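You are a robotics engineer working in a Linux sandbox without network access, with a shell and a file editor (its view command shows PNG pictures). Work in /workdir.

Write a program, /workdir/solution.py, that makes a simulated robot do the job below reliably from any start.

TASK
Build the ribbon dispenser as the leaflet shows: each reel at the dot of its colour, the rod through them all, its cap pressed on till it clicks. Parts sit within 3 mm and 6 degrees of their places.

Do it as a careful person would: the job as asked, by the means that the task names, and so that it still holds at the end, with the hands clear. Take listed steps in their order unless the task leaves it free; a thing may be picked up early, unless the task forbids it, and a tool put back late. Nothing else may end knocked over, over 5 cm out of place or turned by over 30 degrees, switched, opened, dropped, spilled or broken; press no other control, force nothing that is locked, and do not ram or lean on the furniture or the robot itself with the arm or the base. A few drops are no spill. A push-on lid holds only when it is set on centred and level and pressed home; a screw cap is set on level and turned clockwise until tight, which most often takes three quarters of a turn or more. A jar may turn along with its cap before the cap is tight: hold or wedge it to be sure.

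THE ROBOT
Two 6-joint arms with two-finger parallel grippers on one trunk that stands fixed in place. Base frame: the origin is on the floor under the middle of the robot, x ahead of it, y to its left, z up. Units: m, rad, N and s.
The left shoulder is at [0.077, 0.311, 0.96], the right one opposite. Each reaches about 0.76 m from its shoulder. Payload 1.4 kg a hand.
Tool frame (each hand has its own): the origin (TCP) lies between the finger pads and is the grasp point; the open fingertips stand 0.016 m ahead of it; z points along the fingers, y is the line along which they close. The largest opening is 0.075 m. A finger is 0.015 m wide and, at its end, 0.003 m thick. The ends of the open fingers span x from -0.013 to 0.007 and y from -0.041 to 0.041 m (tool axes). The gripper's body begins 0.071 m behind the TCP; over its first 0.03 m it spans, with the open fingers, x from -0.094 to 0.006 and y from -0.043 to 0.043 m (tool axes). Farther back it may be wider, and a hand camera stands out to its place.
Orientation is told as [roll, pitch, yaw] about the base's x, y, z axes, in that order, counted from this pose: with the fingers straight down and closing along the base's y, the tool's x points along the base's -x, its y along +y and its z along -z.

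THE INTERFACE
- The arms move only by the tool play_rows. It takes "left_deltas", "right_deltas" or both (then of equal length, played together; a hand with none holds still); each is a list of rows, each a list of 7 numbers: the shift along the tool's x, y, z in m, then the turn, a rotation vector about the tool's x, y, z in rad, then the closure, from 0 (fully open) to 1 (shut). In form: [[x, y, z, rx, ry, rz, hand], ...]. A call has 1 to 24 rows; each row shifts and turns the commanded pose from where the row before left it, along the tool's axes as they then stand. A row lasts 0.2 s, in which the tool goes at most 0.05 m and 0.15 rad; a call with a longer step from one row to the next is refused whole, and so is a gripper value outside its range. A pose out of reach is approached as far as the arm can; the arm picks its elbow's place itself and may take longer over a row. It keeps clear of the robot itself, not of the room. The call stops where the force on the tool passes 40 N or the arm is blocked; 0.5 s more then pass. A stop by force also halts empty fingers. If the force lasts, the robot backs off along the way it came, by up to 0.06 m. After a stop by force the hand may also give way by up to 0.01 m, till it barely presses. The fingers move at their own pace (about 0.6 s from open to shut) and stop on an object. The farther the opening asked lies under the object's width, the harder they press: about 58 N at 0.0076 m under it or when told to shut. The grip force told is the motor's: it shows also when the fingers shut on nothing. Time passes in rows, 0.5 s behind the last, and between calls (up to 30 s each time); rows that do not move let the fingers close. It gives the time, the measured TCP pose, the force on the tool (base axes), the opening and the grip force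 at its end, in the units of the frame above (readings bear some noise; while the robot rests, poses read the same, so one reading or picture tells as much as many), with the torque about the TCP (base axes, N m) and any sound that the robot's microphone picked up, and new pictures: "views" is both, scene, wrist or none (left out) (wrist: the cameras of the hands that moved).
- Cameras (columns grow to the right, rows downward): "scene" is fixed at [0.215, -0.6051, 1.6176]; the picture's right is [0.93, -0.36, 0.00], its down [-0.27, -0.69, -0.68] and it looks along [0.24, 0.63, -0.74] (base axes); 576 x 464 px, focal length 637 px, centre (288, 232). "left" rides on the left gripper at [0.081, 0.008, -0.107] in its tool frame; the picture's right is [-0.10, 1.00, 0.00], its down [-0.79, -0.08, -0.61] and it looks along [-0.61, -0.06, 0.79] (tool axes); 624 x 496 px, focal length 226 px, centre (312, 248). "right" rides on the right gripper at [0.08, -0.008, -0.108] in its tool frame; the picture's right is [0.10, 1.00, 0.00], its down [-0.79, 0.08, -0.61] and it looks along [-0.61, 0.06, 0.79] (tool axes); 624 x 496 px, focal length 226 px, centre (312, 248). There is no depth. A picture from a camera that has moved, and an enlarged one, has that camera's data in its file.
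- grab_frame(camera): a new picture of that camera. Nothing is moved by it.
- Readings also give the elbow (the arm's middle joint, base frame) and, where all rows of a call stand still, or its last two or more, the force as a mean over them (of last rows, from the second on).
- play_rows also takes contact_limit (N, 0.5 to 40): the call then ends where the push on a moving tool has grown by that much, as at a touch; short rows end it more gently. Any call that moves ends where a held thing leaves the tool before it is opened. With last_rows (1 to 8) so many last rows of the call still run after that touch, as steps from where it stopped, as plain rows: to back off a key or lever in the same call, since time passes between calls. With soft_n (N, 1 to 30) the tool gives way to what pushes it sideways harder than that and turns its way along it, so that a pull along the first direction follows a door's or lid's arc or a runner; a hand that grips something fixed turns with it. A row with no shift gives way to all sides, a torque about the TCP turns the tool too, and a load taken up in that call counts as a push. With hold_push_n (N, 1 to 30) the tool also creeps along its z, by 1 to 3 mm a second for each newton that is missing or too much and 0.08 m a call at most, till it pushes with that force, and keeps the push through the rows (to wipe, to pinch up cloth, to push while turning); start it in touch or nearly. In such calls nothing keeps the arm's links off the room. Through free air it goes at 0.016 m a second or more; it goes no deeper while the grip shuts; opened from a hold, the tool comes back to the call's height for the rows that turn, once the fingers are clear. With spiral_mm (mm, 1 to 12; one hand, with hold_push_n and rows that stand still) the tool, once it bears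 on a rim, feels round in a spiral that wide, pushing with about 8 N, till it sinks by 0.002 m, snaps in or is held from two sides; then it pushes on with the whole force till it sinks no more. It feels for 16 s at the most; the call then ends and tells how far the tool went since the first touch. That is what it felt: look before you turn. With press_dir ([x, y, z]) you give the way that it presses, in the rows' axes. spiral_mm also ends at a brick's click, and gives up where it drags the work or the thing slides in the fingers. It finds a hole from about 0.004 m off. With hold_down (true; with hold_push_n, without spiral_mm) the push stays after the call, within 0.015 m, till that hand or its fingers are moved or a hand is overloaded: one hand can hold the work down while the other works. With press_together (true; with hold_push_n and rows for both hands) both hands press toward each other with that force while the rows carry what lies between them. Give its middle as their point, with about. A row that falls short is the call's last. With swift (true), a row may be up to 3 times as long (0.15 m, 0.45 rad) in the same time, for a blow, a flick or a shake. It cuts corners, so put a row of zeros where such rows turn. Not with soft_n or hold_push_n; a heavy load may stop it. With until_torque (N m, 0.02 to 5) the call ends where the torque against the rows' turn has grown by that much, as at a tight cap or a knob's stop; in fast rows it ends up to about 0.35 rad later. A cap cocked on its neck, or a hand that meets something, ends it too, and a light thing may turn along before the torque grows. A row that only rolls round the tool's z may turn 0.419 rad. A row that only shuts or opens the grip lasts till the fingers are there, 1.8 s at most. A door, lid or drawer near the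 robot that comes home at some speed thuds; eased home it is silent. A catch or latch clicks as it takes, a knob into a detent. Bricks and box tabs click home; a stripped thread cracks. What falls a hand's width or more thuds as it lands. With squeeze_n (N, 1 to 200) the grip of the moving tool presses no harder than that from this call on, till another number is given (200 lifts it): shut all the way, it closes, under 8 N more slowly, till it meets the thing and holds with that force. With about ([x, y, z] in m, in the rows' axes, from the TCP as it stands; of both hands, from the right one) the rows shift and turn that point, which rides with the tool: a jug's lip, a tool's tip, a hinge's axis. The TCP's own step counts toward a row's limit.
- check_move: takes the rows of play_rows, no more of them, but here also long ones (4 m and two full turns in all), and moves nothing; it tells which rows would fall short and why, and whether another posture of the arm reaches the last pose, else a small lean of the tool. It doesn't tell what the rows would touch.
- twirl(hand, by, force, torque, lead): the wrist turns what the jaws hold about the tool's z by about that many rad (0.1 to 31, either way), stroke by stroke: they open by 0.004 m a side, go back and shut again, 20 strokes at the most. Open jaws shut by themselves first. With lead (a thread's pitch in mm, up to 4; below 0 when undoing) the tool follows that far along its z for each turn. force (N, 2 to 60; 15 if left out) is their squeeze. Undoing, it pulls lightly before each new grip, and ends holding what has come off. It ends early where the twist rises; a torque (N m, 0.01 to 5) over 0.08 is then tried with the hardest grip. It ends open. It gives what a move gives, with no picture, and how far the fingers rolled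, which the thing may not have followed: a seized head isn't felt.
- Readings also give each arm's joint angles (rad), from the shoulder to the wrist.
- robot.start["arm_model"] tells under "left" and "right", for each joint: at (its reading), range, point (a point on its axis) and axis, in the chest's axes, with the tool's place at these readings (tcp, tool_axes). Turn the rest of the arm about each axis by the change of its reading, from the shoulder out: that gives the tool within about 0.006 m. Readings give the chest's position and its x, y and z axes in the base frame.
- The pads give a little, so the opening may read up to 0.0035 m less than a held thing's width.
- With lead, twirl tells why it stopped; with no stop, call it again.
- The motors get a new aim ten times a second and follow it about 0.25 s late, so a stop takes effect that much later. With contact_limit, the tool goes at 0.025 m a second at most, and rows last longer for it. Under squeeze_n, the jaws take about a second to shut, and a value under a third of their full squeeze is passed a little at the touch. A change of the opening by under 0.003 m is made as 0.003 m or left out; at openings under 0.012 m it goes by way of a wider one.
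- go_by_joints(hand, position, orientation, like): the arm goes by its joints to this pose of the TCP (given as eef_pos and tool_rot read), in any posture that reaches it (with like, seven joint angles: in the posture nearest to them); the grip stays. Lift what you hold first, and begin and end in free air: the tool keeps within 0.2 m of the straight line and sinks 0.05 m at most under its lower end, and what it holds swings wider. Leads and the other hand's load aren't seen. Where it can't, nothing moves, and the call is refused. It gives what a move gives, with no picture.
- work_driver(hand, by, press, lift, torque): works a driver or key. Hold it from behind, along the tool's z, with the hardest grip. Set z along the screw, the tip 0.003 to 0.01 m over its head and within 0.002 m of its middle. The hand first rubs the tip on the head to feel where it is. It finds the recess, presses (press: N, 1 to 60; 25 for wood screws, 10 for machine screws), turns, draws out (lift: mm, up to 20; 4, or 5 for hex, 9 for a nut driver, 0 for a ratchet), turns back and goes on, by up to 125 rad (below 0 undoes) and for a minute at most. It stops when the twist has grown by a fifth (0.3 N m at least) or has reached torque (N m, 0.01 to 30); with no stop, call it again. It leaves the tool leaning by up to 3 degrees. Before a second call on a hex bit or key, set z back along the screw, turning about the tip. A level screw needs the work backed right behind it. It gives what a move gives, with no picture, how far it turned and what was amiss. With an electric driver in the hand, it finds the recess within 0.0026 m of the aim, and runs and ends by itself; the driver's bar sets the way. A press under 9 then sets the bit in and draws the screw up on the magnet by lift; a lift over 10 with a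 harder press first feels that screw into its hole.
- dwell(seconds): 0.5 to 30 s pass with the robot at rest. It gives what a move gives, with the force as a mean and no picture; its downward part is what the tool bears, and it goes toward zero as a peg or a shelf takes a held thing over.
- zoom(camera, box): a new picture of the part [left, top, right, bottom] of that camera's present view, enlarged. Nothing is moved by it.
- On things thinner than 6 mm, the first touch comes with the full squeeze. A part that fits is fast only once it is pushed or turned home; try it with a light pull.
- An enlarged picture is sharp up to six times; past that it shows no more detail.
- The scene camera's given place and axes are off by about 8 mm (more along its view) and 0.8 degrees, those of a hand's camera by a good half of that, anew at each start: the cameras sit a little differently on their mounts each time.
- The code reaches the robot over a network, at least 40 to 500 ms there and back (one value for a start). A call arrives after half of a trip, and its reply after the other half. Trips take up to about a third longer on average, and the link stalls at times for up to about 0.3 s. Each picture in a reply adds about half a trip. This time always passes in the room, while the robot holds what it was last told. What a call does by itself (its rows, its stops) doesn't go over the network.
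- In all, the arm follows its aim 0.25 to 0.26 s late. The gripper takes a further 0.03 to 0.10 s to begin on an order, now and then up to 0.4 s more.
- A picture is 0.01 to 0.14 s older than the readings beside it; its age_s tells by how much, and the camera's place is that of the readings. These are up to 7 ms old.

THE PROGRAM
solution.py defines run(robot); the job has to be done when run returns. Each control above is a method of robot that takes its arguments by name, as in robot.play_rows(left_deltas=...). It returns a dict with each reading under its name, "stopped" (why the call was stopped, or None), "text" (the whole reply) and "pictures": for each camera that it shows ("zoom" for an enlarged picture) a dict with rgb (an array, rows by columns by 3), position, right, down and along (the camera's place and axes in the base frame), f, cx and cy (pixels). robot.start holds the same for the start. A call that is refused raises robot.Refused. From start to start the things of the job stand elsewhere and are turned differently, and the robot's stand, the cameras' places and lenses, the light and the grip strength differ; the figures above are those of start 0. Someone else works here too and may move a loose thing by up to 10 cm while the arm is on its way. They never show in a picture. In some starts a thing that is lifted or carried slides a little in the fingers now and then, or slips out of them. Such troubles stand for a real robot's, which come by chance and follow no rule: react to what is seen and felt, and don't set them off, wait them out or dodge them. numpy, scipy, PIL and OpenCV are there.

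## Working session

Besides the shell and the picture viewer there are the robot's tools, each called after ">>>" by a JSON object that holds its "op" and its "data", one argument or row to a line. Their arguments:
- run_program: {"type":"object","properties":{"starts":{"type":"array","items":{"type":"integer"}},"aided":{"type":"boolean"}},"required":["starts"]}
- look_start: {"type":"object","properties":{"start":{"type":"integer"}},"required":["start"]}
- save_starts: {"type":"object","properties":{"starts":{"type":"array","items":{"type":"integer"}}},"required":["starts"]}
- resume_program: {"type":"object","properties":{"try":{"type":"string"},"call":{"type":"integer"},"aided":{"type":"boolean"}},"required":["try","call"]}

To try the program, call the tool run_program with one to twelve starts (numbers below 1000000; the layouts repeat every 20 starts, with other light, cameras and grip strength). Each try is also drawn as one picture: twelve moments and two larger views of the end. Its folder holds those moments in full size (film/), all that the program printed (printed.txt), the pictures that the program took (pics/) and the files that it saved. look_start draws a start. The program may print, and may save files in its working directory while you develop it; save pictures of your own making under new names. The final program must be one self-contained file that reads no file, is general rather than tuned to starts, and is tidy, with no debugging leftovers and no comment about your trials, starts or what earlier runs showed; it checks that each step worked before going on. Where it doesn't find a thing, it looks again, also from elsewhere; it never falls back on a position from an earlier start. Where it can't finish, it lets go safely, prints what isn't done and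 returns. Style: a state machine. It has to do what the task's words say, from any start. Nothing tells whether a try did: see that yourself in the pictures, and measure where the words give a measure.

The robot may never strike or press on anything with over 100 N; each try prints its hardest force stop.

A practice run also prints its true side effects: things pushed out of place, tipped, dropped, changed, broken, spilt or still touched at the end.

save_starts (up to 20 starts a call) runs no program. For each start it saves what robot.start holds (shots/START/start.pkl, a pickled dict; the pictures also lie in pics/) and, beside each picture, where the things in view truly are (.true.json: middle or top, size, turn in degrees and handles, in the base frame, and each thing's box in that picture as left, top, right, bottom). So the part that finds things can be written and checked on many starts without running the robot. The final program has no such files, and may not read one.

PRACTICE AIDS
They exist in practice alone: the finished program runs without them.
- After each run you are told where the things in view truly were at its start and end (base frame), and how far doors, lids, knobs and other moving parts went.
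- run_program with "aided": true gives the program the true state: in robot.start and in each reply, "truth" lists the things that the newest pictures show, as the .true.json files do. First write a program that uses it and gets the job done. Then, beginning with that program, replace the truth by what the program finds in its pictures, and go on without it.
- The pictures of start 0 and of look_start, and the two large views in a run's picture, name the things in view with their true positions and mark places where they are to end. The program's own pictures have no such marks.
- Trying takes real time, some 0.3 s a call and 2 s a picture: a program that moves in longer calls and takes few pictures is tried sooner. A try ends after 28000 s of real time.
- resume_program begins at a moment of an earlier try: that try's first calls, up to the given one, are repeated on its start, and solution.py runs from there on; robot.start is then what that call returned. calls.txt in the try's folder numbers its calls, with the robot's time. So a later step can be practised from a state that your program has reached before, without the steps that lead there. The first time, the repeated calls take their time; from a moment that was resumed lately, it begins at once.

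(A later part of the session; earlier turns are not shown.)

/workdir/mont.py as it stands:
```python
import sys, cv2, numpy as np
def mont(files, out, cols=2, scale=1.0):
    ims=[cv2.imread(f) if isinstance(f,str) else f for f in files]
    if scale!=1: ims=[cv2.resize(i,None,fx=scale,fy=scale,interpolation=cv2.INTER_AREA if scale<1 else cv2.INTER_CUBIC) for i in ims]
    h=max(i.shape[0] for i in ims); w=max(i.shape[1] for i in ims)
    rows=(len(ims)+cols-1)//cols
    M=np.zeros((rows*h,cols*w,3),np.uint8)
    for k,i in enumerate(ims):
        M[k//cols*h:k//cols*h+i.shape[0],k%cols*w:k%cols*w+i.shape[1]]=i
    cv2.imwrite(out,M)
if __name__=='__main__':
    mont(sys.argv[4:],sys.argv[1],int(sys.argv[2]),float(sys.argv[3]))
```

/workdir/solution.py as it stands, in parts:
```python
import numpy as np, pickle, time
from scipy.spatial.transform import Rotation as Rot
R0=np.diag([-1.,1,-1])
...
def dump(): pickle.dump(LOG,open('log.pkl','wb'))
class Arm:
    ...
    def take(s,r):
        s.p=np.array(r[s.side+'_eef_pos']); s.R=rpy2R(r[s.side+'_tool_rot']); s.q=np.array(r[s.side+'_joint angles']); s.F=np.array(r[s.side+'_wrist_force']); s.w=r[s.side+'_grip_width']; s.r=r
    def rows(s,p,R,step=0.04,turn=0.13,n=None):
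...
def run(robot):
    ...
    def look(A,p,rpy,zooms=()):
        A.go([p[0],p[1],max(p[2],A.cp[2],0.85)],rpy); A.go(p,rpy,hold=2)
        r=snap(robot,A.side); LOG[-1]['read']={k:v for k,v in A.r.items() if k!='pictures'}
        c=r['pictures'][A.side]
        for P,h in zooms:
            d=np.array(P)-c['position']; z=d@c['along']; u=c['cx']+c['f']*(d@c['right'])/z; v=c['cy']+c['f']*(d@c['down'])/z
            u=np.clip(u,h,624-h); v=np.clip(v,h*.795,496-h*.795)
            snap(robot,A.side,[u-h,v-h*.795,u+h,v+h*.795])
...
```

View /workdir/v/a.png

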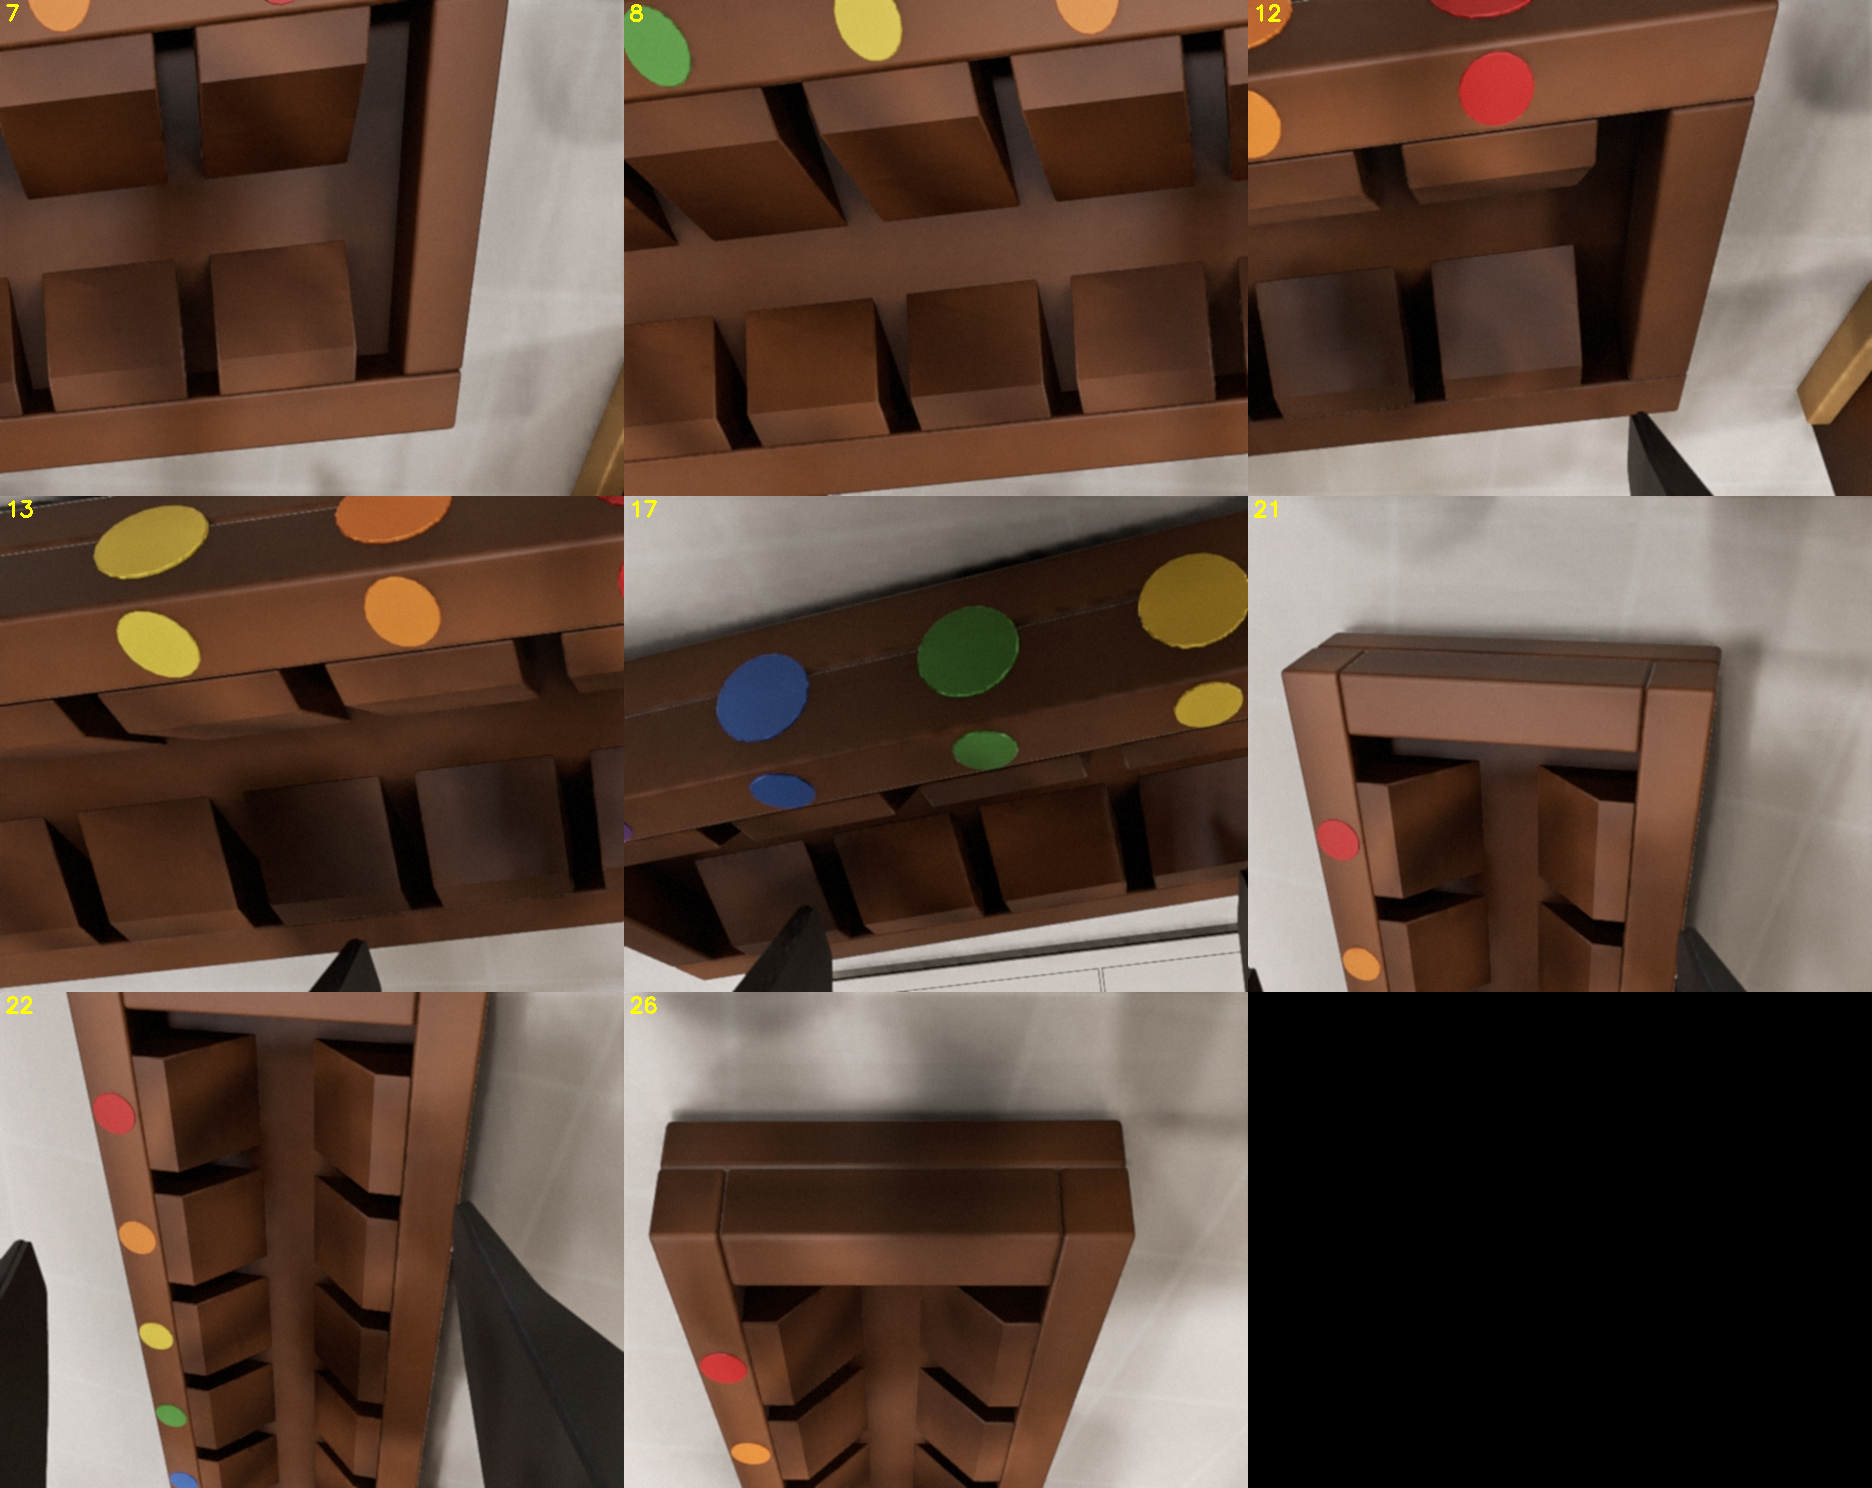

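View /workdir/v/b.png

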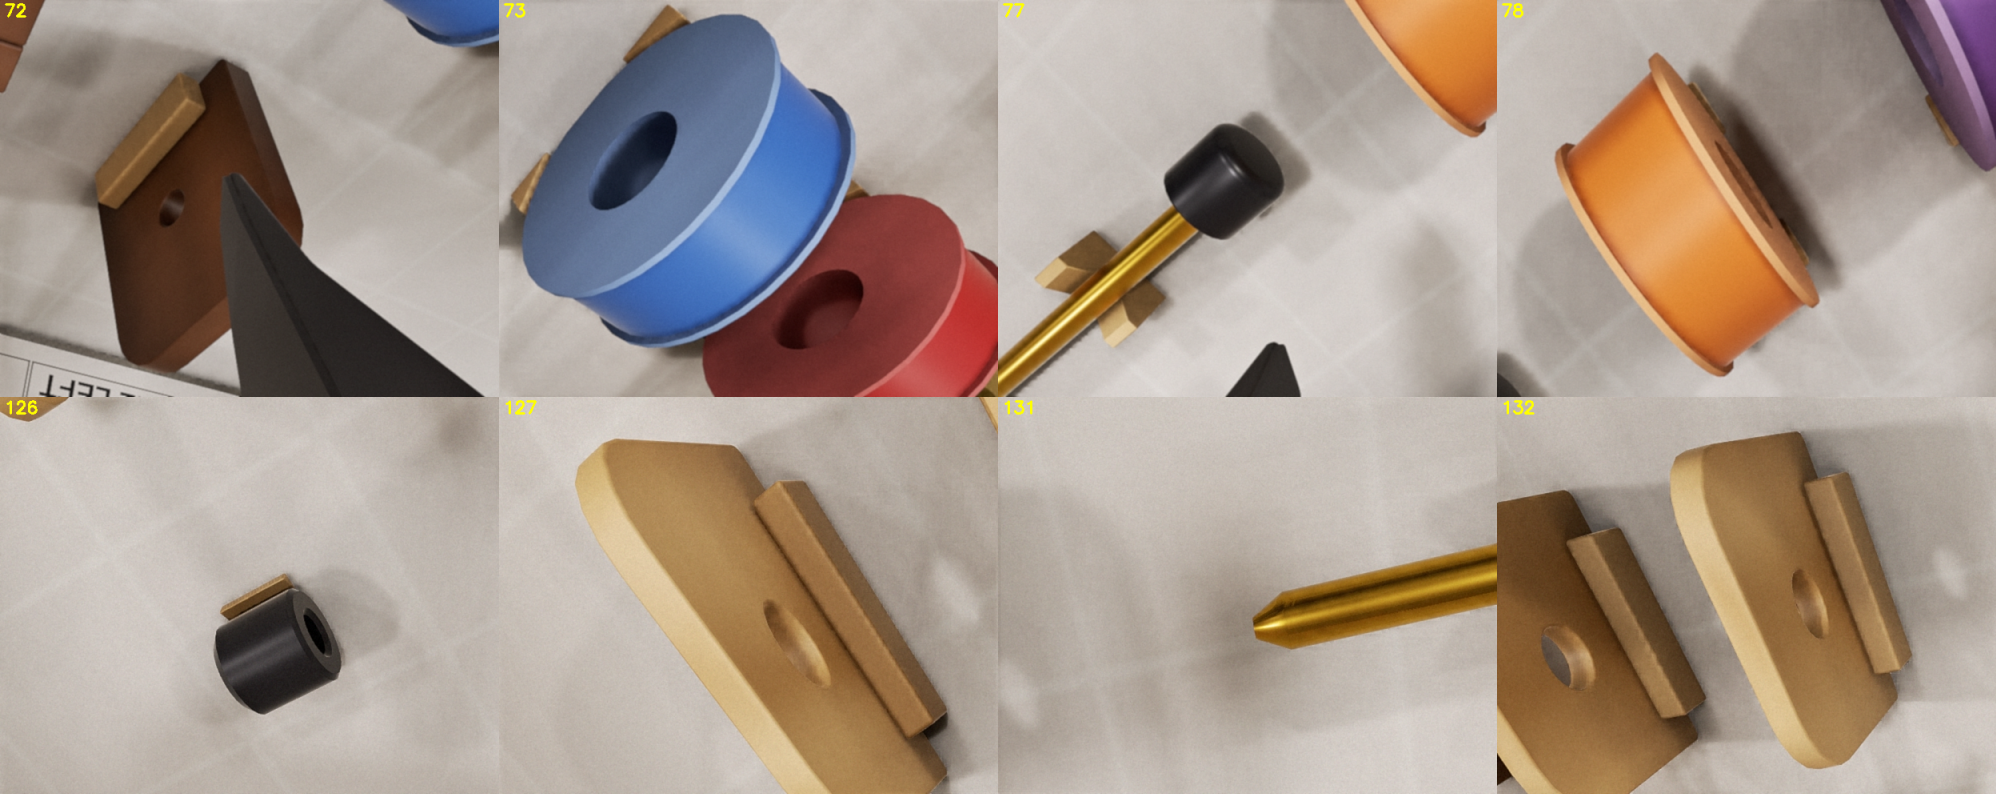

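View /workdir/v/c.png

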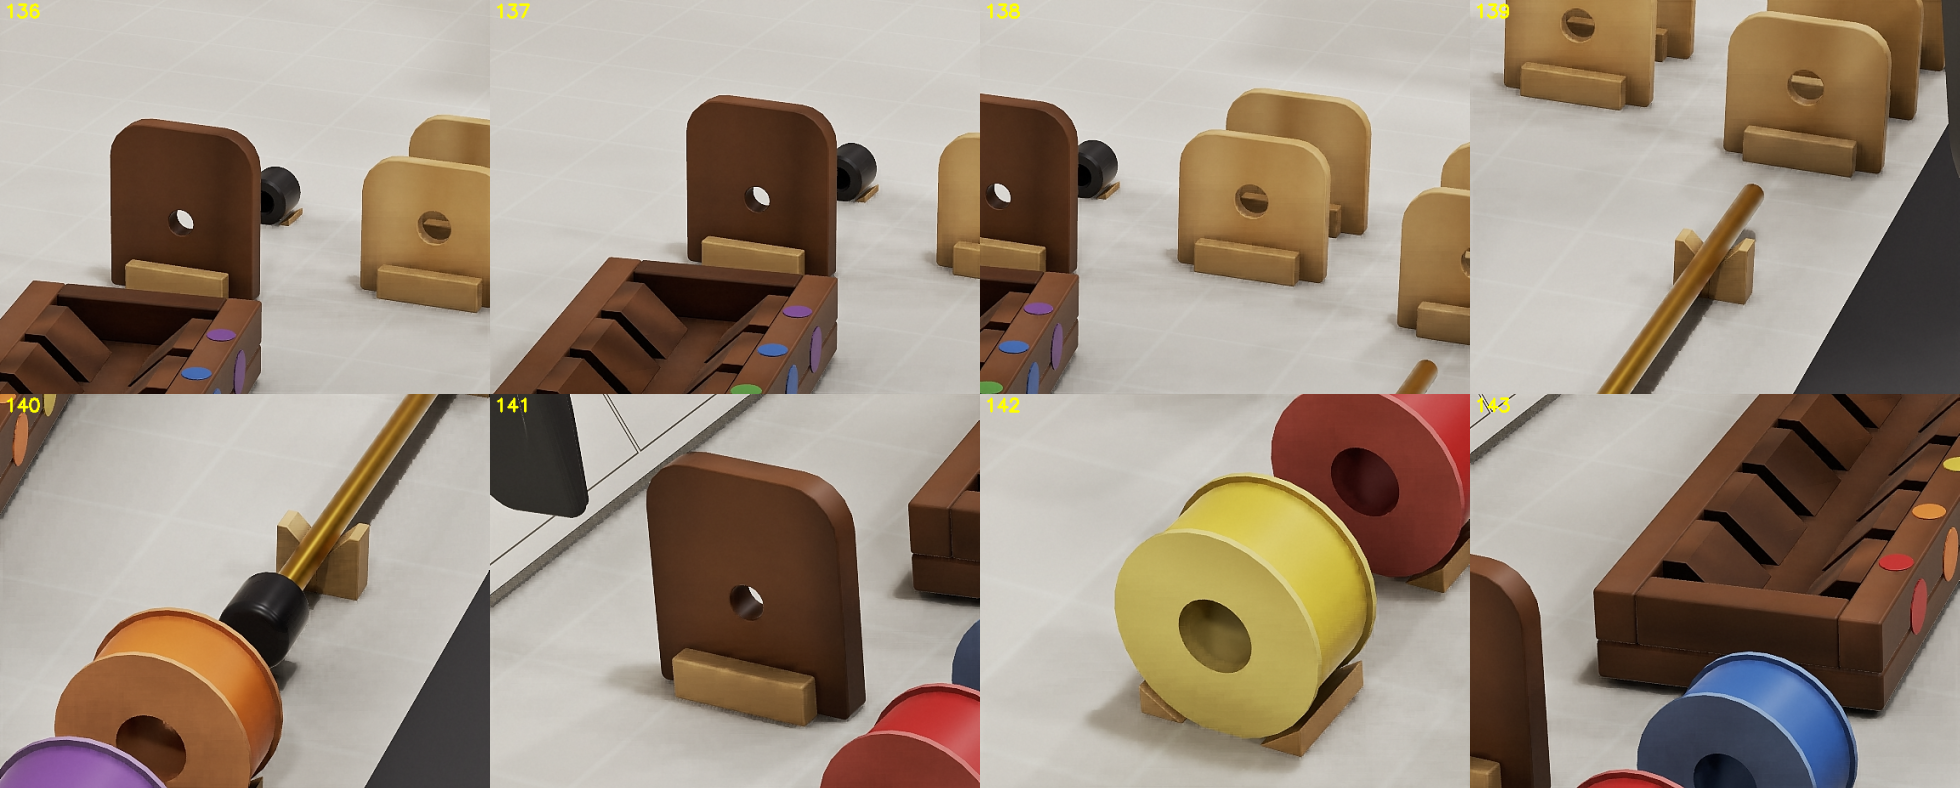

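```bash
cd /workdir
mkdir -p src; cat > src/a_geom.py <<'E'
"""Builds the ribbon dispenser: cradle, end boards, dividers, reels, rod and cap."""

import cv2
import numpy as np
from scipy.spatial.transform import Rotation

X, Y, Z = np.eye(3)


# ---------------------------------------------------------------- poses

def rotation(vector):
    return Rotation.from_rotvec(vector).as_matrix()


def rotation_vector(matrix):
    return Rotation.from_matrix(matrix).as_rotvec()


def pose(position=(0, 0, 0), axes=np.eye(3)):
    result = np.eye(4)
    result[:3, :3], result[:3, 3] = axes, position
    return result


def inverse(frame):
    return pose(-frame[:3, :3].T @ frame[:3, 3], frame[:3, :3].T)


def place(frame, points):
    return np.asarray(points) @ frame[:3, :3].T + frame[:3, 3]


def shifted(frame, shift):
    return pose(frame[:3, 3] + shift, frame[:3, :3])


def nudged(frame, step):
    """The frame shifted by step[:3] and turned about its origin by step[3:], in outer axes."""
    return pose(frame[:3, 3] + step[:3], rotation(step[3:]) @ frame[:3, :3])


def difference(frame, start):
    """The step that nudges start to frame."""
    return np.r_[frame[:3, 3] - start[:3, 3], rotation_vector(frame[:3, :3] @ start[:3, :3].T)]


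def upright(x, y, z, yaw=0.0):
    return pose((x, y, z), rotation(Z * yaw))


def heading(frame):
    """How far the frame's y axis is turned about the vertical."""
    return np.arctan2(-frame[0, 1], frame[1, 1])


def wrapped(angle):
    return (angle + np.pi) % (2 * np.pi) - np.pi


def unit(vectors):
    return vectors / (np.linalg.norm(vectors, axis=-1, keepdims=True) + 1e-12)

E
cat > src/b_shape.py <<'E'

# ---------------------------------------------------------------- shapes

class Shape:
    """Convex solids, which hide what lies behind them, and points along visible edges."""

    def __init__(self):
        self.solids = []
        self.corners = []
        self.points, self.tangents, self.sides, self.rounded = (
            np.zeros((0, 3)), np.zeros((0, 3)), np.zeros((0, 2, 3)), np.zeros(0, bool))

    def edge(self, start, end, sides, spacing, rounded=False):
        """An edge between two faces; a rounded one shows only on the outline."""
        start, end = np.asarray(start, float), np.asarray(end, float)
        count = max(1, round(np.linalg.norm(end - start) / spacing))
        share = (np.arange(count)[:, None] + 0.5) / count
        self.points = np.r_[self.points, start + share * (end - start)]
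        self.tangents = np.r_[self.tangents, [unit(end - start)] * count]
        self.sides = np.r_[self.sides, [sides] * count]
        self.rounded = np.r_[self.rounded, [rounded] * count]

    def circle(self, centre, normal, radius, count=16):
        """The rim of a dot or a hole on a face."""
        first = unit(np.cross(normal, X if abs(normal[0]) < 0.9 else Y))
        second = np.cross(normal, first)
        for angle in np.arange(count) * 2 * np.pi / count:
            spoke = first * np.cos(angle) + second * np.sin(angle)
            point, along = centre + radius * spoke, np.cross(normal, spoke) * 1e-4
            self.edge(point - along, point + along, (normal, normal), 1.0)

    def hull(self, corners):
        """A solid that only hides."""
        corners = np.asarray(corners, float)
        self.solids.append(np.unique(ConvexHull(corners).equations.round(7), axis=0))
        self.corners.append(corners)

    def prism(self, outline, low, high, spacing=0.003):
        """A convex outline in (x, z), given anticlockwise, drawn out along y."""
        ring = np.array([(x, 0, z) for x, z in outline])
        normals = unit(np.cross(Y, np.roll(ring, -1, 0) - ring))
        self.hull(np.r_[ring + low * Y, ring + high * Y])
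        for k, corner in enumerate(ring):
            following = ring[(k + 1) % len(ring)]
            self.edge(corner + low * Y, following + low * Y, (normals[k], -Y), spacing)
            self.edge(corner + high * Y, following + high * Y, (normals[k], Y), spacing)
            self.edge(corner + low * Y, corner + high * Y, (normals[k - 1], normals[k]), spacing,
                      rounded=normals[k - 1] @ normals[k] > 0.8)


def box_outline(left, right, bottom, top):
    return [(left, bottom), (right, bottom), (right, top), (left, top)]


def round_outline(radius, count=24):
    angles = np.arange(count) * 2 * np.pi / count
    return radius * np.c_[np.cos(angles), np.sin(angles)]


def hidden(points, eye, bodies):
    """Which points lie behind one of the bodies, each a (shape, pose), as seen from the eye."""
    result = np.zeros(len(points), bool)
    ends = points + unit(eye - points) * 0.0012
    for shape, frame in bodies:
        back = inverse(frame)
        start = place(back, eye)
        rays = place(back, ends) - start
        for planes in shape.solids:
            height = planes[:, :3] @ start + planes[:, 3] + 0.00005
            rate = rays @ planes[:, :3].T
            reach = -height / np.where(np.abs(rate) < 1e-12, 1e-12, rate)
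            enter = np.where(rate <= -1e-12, reach, 0).max(1)
            leave = np.where(rate > -1e-12, reach, 1).min(1)
            result |= np.maximum(enter, 0) < np.minimum(leave, 1)
    return result

E
sed -i 's/^from scipy.spatial.transform import Rotation/from scipy.spatial import ConvexHull\nfrom scipy.spatial.transform import Rotation/' src/a_geom.py
cat > cal1.py <<'E'
import pickle,sys
exec(open('src/a_geom.py').read()); exec(open('src/b_shape.py').read())
from scipy.optimize import least_squares
from mont import mont
np.set_printoptions(precision=2,suppress=True,linewidth=200)
class V:
    def __init__(s,p):
        s.rgb=p['rgb']; U,_,W=np.linalg.svd(np.c_[p['right'],p['down'],p['along']]); s.T=pose(p['position'],U@W); s.f=p['f']; s.c=np.array([p['cx'],p['cy']])
        s.img=cv2.GaussianBlur(s.rgb.astype(np.float32),(0,0),0.6)
    def proj(s,P,T=None):
        q=place(inverse(s.T if T is None else T),P); return s.c-0.5+s.f*q[:,:2]/q[:,2:]
def visible(sh,Tobj,v,T,bodies):
    P=place(Tobj,sh.points); eye=T[:3,3]; d=unit(eye-P); fr=np.einsum('nkj,nj->nk',sh.sides@Tobj[:3,:3].T,d)
    ok=np.where(sh.rounded,(fr[:,0]>0)!=(fr[:,1]>0),fr.max(1)>0.03)
    uv=v.proj(P,T); ok&=(uv>4).all(1)&(uv<np.array(v.rgb.shape[1::-1])-5).all(1)&(place(inverse(T),P)[:,2]>0.02)
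    i=np.flatnonzero(ok); i=i[~hidden(P[i],eye,bodies)]
    t=unit(v.proj(P[i]+sh.tangents[i]@Tobj[:3,:3].T*1e-4,T)-uv[i]); return i,uv[i],np.c_[-t[:,1],t[:,0]]
def match(v,uv,n,r):
    s=np.arange(-r-1,r+1.01,0.5); t=np.c_[n[:,1],-n[:,0]]
    pr=0
    for k in(-1,0,1):
        m=(uv[:,None]+n[:,None]*s[None,:,None]+k*t[:,None]).astype(np.float32); pr=pr+cv2.remap(v.img,m[...,0],m[...,1],cv2.INTER_CUBIC,borderMode=cv2.BORDER_REPLICATE)/3
    g=np.linalg.norm(pr[:,2:]-pr[:,:-2],axis=2); s=s[1:-1]
    pk=(g[:,1:-1]>=g[:,:-2])&(g[:,1:-1]>g[:,2:]); sc=np.where(pk,np.minimum(g[:,1:-1],40)*np.exp(-0.5*(s[1:-1]/r*1.3)**2),0); j=sc.argmax(1)+1; a=np.arange(len(j))
    den=g[a,j-1]-2*g[a,j]+g[a,j+1]; off=s[j]+0.25*(g[a,j-1]-g[a,j+1])/np.minimum(den,-1e-6)
    return np.clip(off,-r,r),np.where(sc.max(1)>0,g[a,j],0)
G0=dict(L=243,W=84,H=30,t=12,te=12,P=33,bw=26,hb=28,bi=22.5,b0=6,hbase=12,rd=4.5,ud=36,hd=30.3,rs=7,zs=15,us=42.3)
class Sh2(Shape):
    def edge(s,a,b,sides,spacing,rounded=False):
        k=s.__dict__.setdefault('k',[0]); L=np.linalg.norm(np.subtract(b,a))
        if len(CNT)<=k[0]: CNT.append(max(1,round(L/spacing)))
        Shape.edge(s,a,b,sides,L/CNT[k[0]],rounded); k[0]+=1
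CNT=[]
def cradle(g):
    g=type('G',(),{k:v*1e-3 for k,v in g.items()}); s=Sh2(); w=g.W/2; l=g.L/2; wi=w-g.t; li=l-g.te
    s.prism(box_outline(-w,w,0,g.H),-l,l,0.004); s.solids.pop(); s.corners.pop()
    B=lambda a,b,c,d,e,f: s.hull([(x,y,z) for x in(a,b) for y in(c,d) for z in(e,f)])
    B(-w,w,-l,l,0,g.hbase); B(-w,-wi,-l,l,0,g.H); B(wi,w,-l,l,0,g.H); B(-w,w,li,l,0,g.H); B(-w,w,-l,-li,0,g.H)
    for sg in(-1,1):
        s.edge((sg*wi,-li,g.H),(sg*wi,li,g.H),(Z,-sg*X),0.004); s.edge((-wi,sg*li,g.H),(wi,sg*li,g.H),(Z,-sg*Y),0.004)
    for k in range(6):
        y=(2.5-k)*g.P
        s.circle(np.array([-g.ud,y,g.hd]),Z,g.rd); s.circle(np.array([-g.us,y,g.zs]),-X,g.rs)
        o=[(g.b0,g.hbase),(wi+0.001,g.hbase-0.001),(wi+0.001,g.hb),(g.bi,g.hb)]
        s.prism(o,y-g.bw/2,y+g.bw/2,0.004); s.prism([(-x,z) for x,z in o[::-1]],y-g.bw/2,y+g.bw/2,0.004)
    return s
def gripper(w):
    s=Shape()
    for sg in(-1,1):
        s.hull([(x,sg*(w/2+y),z) for x,y,z in [(-.012,-.002,.02),(.008,-.002,.02),(-.012,.006,.02),(.008,.006,.02),(.012,-.002,-.07),(-.094,-.002,-.07),(.012,.032,-.07),(-.094,.032,-.07)]])
    s.hull([(x,y,z) for x in(-.094,.012) for y in(-.055,.055) for z in(-.062,-.2)])
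    return s
def draw(v,uv,col=(0,255,0),im=None,k=2):
    if im is None: im=cv2.resize(v.rgb[...,::-1],None,fx=k,fy=k,interpolation=cv2.INTER_CUBIC)
    for p in uv: cv2.circle(im,tuple(np.round((p+0.5)*k-0.5).astype(int)),1,col,-1)
    return im
def rpy2R(r): return Rotation.from_euler('xyz',r).as_matrix()@np.diag([-1.,1,-1])
if __name__=='__main__':
    L=pickle.load(open('runs/006_start10/log.pkl','rb')); C=upright(0.406,0.005,0.74,np.radians(8))
    S=[]
    for i,d in enumerate(L):
        if 'read' in d:
            s=d['cam']; S.append(dict(i=i,side=s,read=d['read'],views=[V(d['pictures'][s])],tool=pose(d['read'][s+'_eef_pos'],rpy2R(d['read'][s+'_tool_rot']))))
        elif 'zoom' in d.get('pictures',{}) and d['cam']!='scene': S[-1]['views'].append(V(d['pictures']['zoom']))
    sh=cradle(G0); gr=gripper(0.075); ims=[]
    for s in S:
        v=s['views'][0]; i,uv,n=visible(sh,C,v,v.T,[(sh,C),(gr,s['tool'])]); im=draw(v,uv); ims.append(im)
    mont([ims[k] for k in(0,1,3,6,7,8,22,23,24)],'v/a.png',3,0.45); pickle.dump([{k:v for k,v in s.items() if k!='views'} for s in S],open('v/S.pkl','wb'))
E
python3 cal1.py
```

```text
(no output)
```

View /workdir/v/a.png

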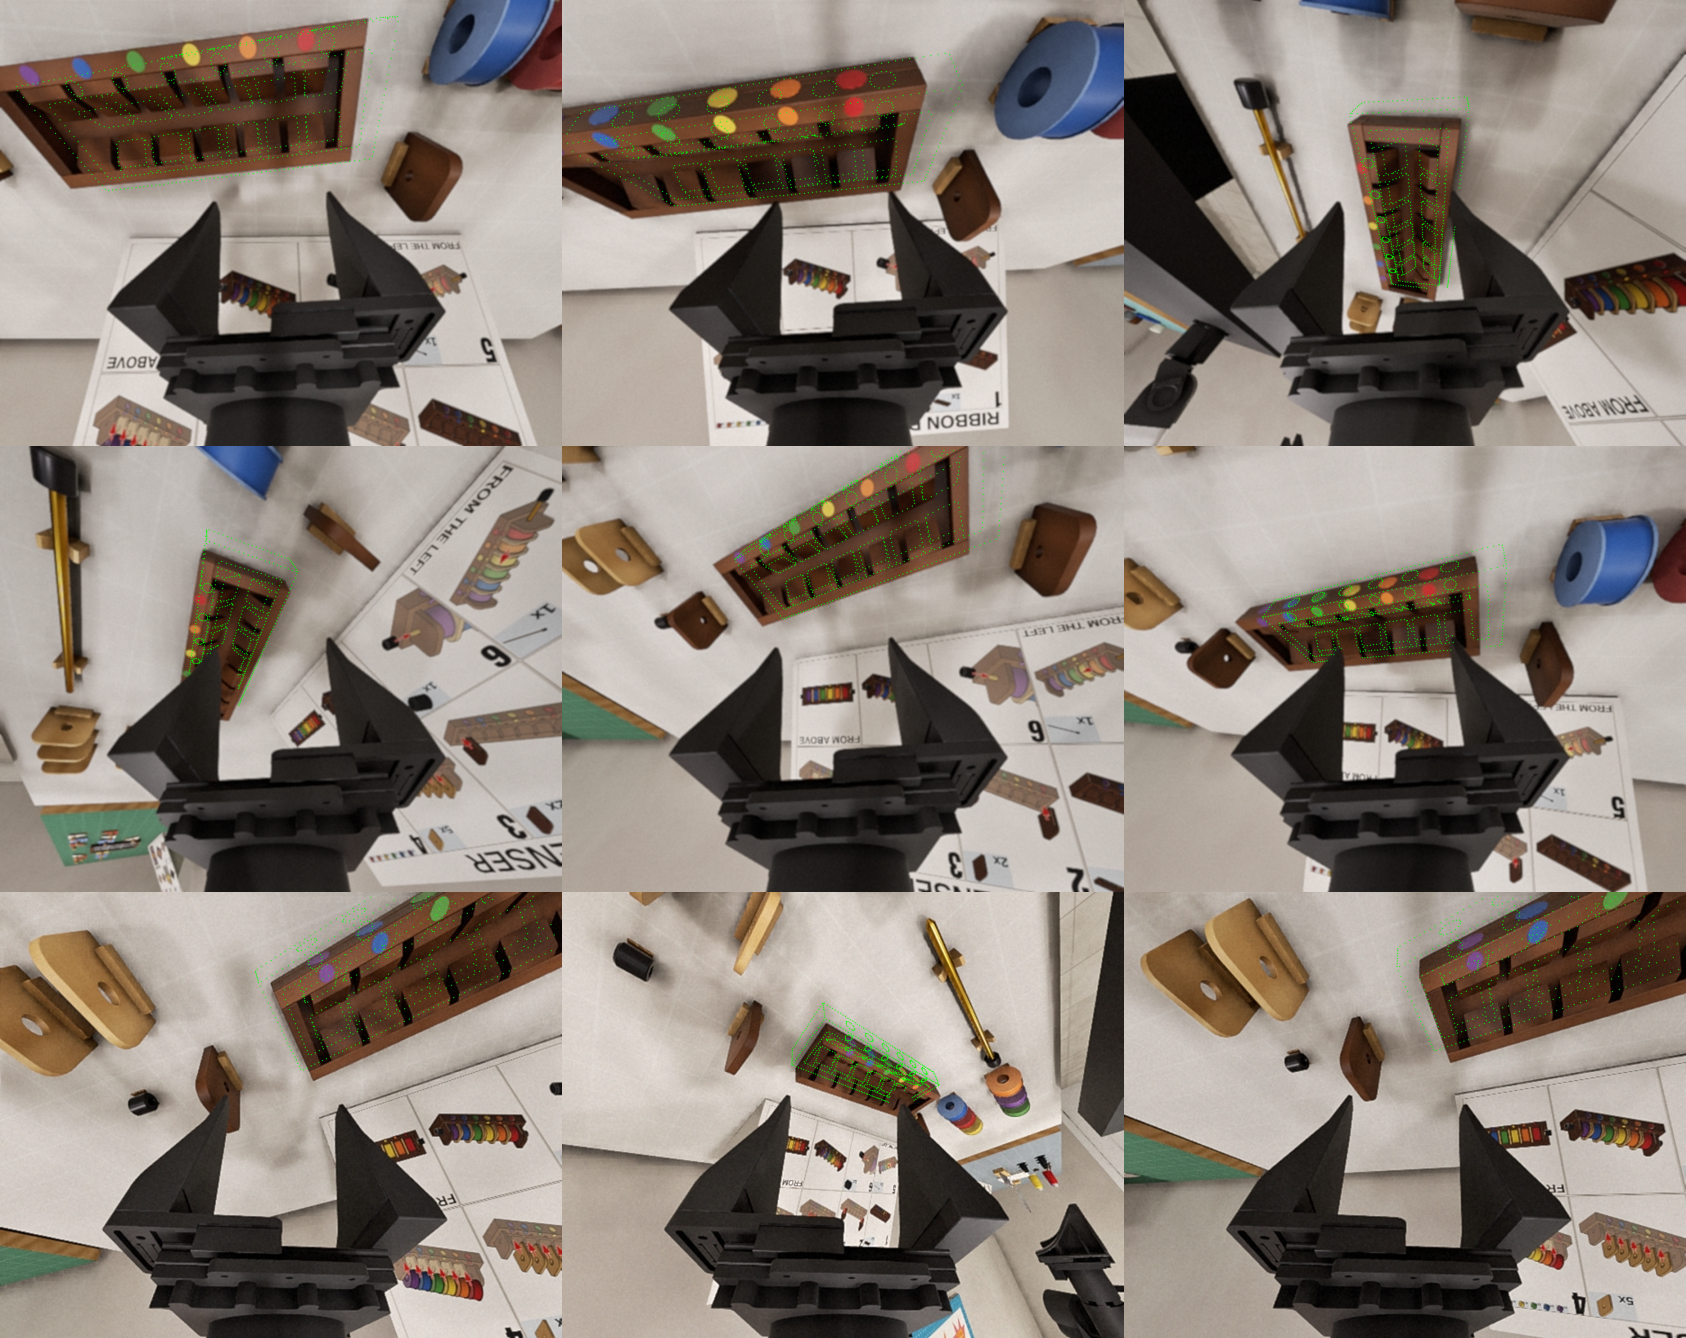

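```bash
cd /workdir; cat > cal2.py <<'E'
from cal1 import *
def white(rgb):
    p=rgb.reshape(-1,3)[::7].astype(float)+1; l=p.mean(1); p=p[(l>np.percentile(l,55))&(l<250)]; return np.median(p,0)
def brown(v):
    n=(v.img+4)/v.white; a=np.log(n[...,0]/n[...,1]); return (np.clip((a-0.1)/0.12,0,1)*np.clip((0.75-n[...,1])/0.2,0,1)).astype(np.float32)
def sil(sh,Tobj,v,T):
    m=np.zeros(v.rgb.shape[:2],np.uint8)
    for c in sh.corners:
        P=place(Tobj,c); cv2.fillConvexPoly(m,cv2.convexHull(np.round(np.clip(v.proj(P,T),-3000,3000)).astype(np.int32)),1)
    return m
def jac(v,T,P,n):
    # derivative of n.uv wrt camera nudge
    J=np.zeros((len(P),6)); u0=v.proj(P,T)
    for k in range(6):
        e=np.zeros(6); e[k]=1e-6; J[:,k]=((v.proj(P,nudged(T,e))-u0)*n).sum(1)/1e-6
    return J
def refine(s,sh,C,gr,T,radii,views):
    for r in radii:
        A=[];b=[];W=[]
        for v in views:
            k=(v.f/226)**0.7
            i,uv,n=visible(sh,C,v,T,[(sh,C),(gr,T@s['mi'])]); off,g=match(v,uv,n,r*k)
            A.append(jac(v,T,place(C,sh.points[i]),n)/k); b.append(off/k); W.append(np.clip(g/25,0,1)*(g>5))
        A=np.vstack(A);b=np.concatenate(b);W=np.concatenate(W); x=np.zeros(6); Pm=np.diag(1/np.array([.01]*3+[.05]*3)**2)*3
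        for it in range(6):
            w=W/(1+((b-A@x)/(0.25*r))**2); x=np.linalg.solve(A.T@(A*w[:,None])+Pm,A.T@(w*b))
        T=nudged(T,x)
    e=b-A@x; return T,np.average(np.abs(e)<0.6,weights=W)
def load(path):
    L=pickle.load(open(path,'rb')); S=[]
    for i,d in enumerate(L):
        if 'read' in d:
            s=d['cam']; S.append(dict(i=i,side=s,read=d['read'],views=[V(d['pictures'][s])],tool=pose(d['read'][s+'_eef_pos'],rpy2R(d['read'][s+'_tool_rot']))))
            S[-1]['mi']=inverse(S[-1]['views'][0].T)@S[-1]['tool']; S[-1]['views'][0].white=white(S[-1]['views'][0].rgb)
        elif 'zoom' in d.get('pictures',{}) and d['cam']!='scene': S[-1]['views'].append(V(d['pictures']['zoom']))
    return L,S
def coarse(s,sh,C,gr,T=None):
    v=s['views'][0]; B=brown(v); T0=v.T if T is None else T; ok=1-sil(gr,s['tool'],v,v.T); res=[]
    for rz in(-0.05,0,0.05):
        T=T0@pose(axes=rotation(Z*rz))
        m=sil(sh,C,v,T); t=(m*2.-cv2.dilate(m,np.ones((15,15),np.uint8))).astype(np.float32)
        R=45; sc=cv2.matchTemplate(cv2.copyMakeBorder((B-0.5)*ok,R,R,R,R,cv2.BORDER_CONSTANT,value=0).astype(np.float32),t,cv2.TM_CCORR); _,mx,_,loc=cv2.minMaxLoc(sc)
        d=np.array(loc)-R; c=np.argwhere(m*ok).mean(0)[::-1]
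        ray=lambda u:unit(np.r_[(u-v.c)/v.f,1]); T=T@pose(axes=rotation(np.cross(ray(c+d),ray(c))))
        res.append(refine(s,sh,C,gr,T,[10,8,6,4,3,2,2],[v]))
    return max(res,key=lambda r:r[1])
if __name__=='__main__':
    L,S=load('runs/006_start10/log.pkl'); C=upright(0.406,0.005,0.74,np.radians(8)); G=dict(G0); sh=cradle(G); gr=gripper(0.075)
    S=[s for s in S if s['i'] not in(76,125,130,71)]
    for s in S: s['T'],q=coarse(s,sh,C,gr); s['q']=q
    print(np.array([s['q'] for s in S]))
    Zs=[s for s in S if len(s['views'])>1]
    keys=[k for k in G if k not in('L',)]
    for r in (3,2,1.5,1,1,0.7):
        rows=[]
        shs=[cradle({**G,k:G[k]+0.01}) for k in keys]
        for a,s in enumerate(Zs):
            for v in s['views']:
                k=(v.f/226)**0.7; T=s['T']
                i,uv,n=visible(sh,C,v,T,[(sh,C),(gr,T@s['mi'])]); off,g=match(v,uv,n,max(1.5,r*k*1.3))
                A=np.zeros((len(i),len(keys)+6*len(Zs))); A[:,len(keys)+6*a:len(keys)+6*a+6]=jac(v,T,place(C,sh.points[i]),n)
                for j,s2 in enumerate(shs): A[:,j]=((v.proj(place(C,s2.points[i]),T)-uv)*n).sum(1)/0.01
                rows.append(np.c_[A,off,np.clip(g/20,0,1)*(g>4),np.full(len(i),k)])
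        M=np.vstack(rows); A,b,W,k=M[:,:-3],M[:,-3],M[:,-2],M[:,-1]; x=np.zeros(A.shape[1])
        for it in range(10):
            w=W/(1+((b-A@x)/(0.3*r*k))**2); x=np.linalg.solve(A.T@(A*w[:,None])+np.eye(len(x))*0.1,A.T@(w*b))
        for j,kk in enumerate(keys): G[kk]+=x[j]
        for a,s in enumerate(Zs): s['T']=nudged(s['T'],x[len(keys)+6*a:len(keys)+6*a+6])
        sh=cradle(G); print({k:round(float(v),2) for k,v in G.items()},np.median(np.abs(b-A@x)))
    for s in S: s['T'],s['q']=refine(s,sh,C,gr,s['T'],[5,4,3,2,2,1.5,1.5],s['views'][:1])
    print(np.array([s['q'] for s in S]))
    pickle.dump((G,[{**{k:v for k,v in s.items() if k!='views'},'Tr':s['views'][0].T} for s in S]),open('v/S.pkl','wb'))
    ims=[draw(v,visible(sh,C,v,s['T'],[(sh,C),(gr,s['T']@s['mi'])])[1],k=1) for s in Zs for v in s['views'][1:]]
    mont([ims[k] for k in(0,2,4,5)],'v/a.png',2,1)
E
time python3 cal2.py
```

```text
/workdir/cal2.py:43: RuntimeWarning: Mean of empty slice.
  d=np.array(loc)-R; c=np.argwhere(m*ok).mean(0)[::-1]
numpy/_core/_methods.py:136: RuntimeWarning: invalid value encountered in divide
  ret = um.true_divide(
Traceback (most recent call last):
  File "/workdir/cal2.py", line 50, in <module>
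    for s in S: s['T'],q=coarse(s,sh,C,gr); s['q']=q
                         ~~~~~~^^^^^^^^^^^
  File "/workdir/cal2.py", line 45, in coarse
    res.append(refine(s,sh,C,gr,T,[10,8,6,4,3,2,2],[v]))
               ~~~~~~^^^^^^^^^^^^^^^^^^^^^^^^^^^^^^^^^^
  File "/workdir/cal2.py", line 22, in refine
    i,uv,n=visible(sh,C,v,T,[(sh,C),(gr,T@s['mi'])]); off,g=match(v,uv,n,r*k)
                                                            ~~~~~^^^^^^^^^^^^
  File "/workdir/cal1.py", line 22, in match
    m=(uv[:,None]+n[:,None]*s[None,:,None]+k*t[:,None]).astype(np.float32); pr=pr+cv2.remap(v.img,m[...,0],m[...,1],cv2.INTER_CUBIC,borderMode=cv2.BORDER_REPLICATE)/3
                                                                                  ~~~~~~~~~^^^^^^^^^^^^^^^^^^^^^^^^^^^^^^^^^^^^^^^^^^^^^^^^^^^^^^^^^^^^^^^^^^^^^^^^^
cv2.error: OpenCV(4.12.0) /io/opencv/modules/imgproc/src/imgwarp.cpp:1703: error: (-215:Assertion failed) !_map1.empty() in function 'remap'


real	0m0.810s
user	0m0.723s
sys	0m0.274s
```

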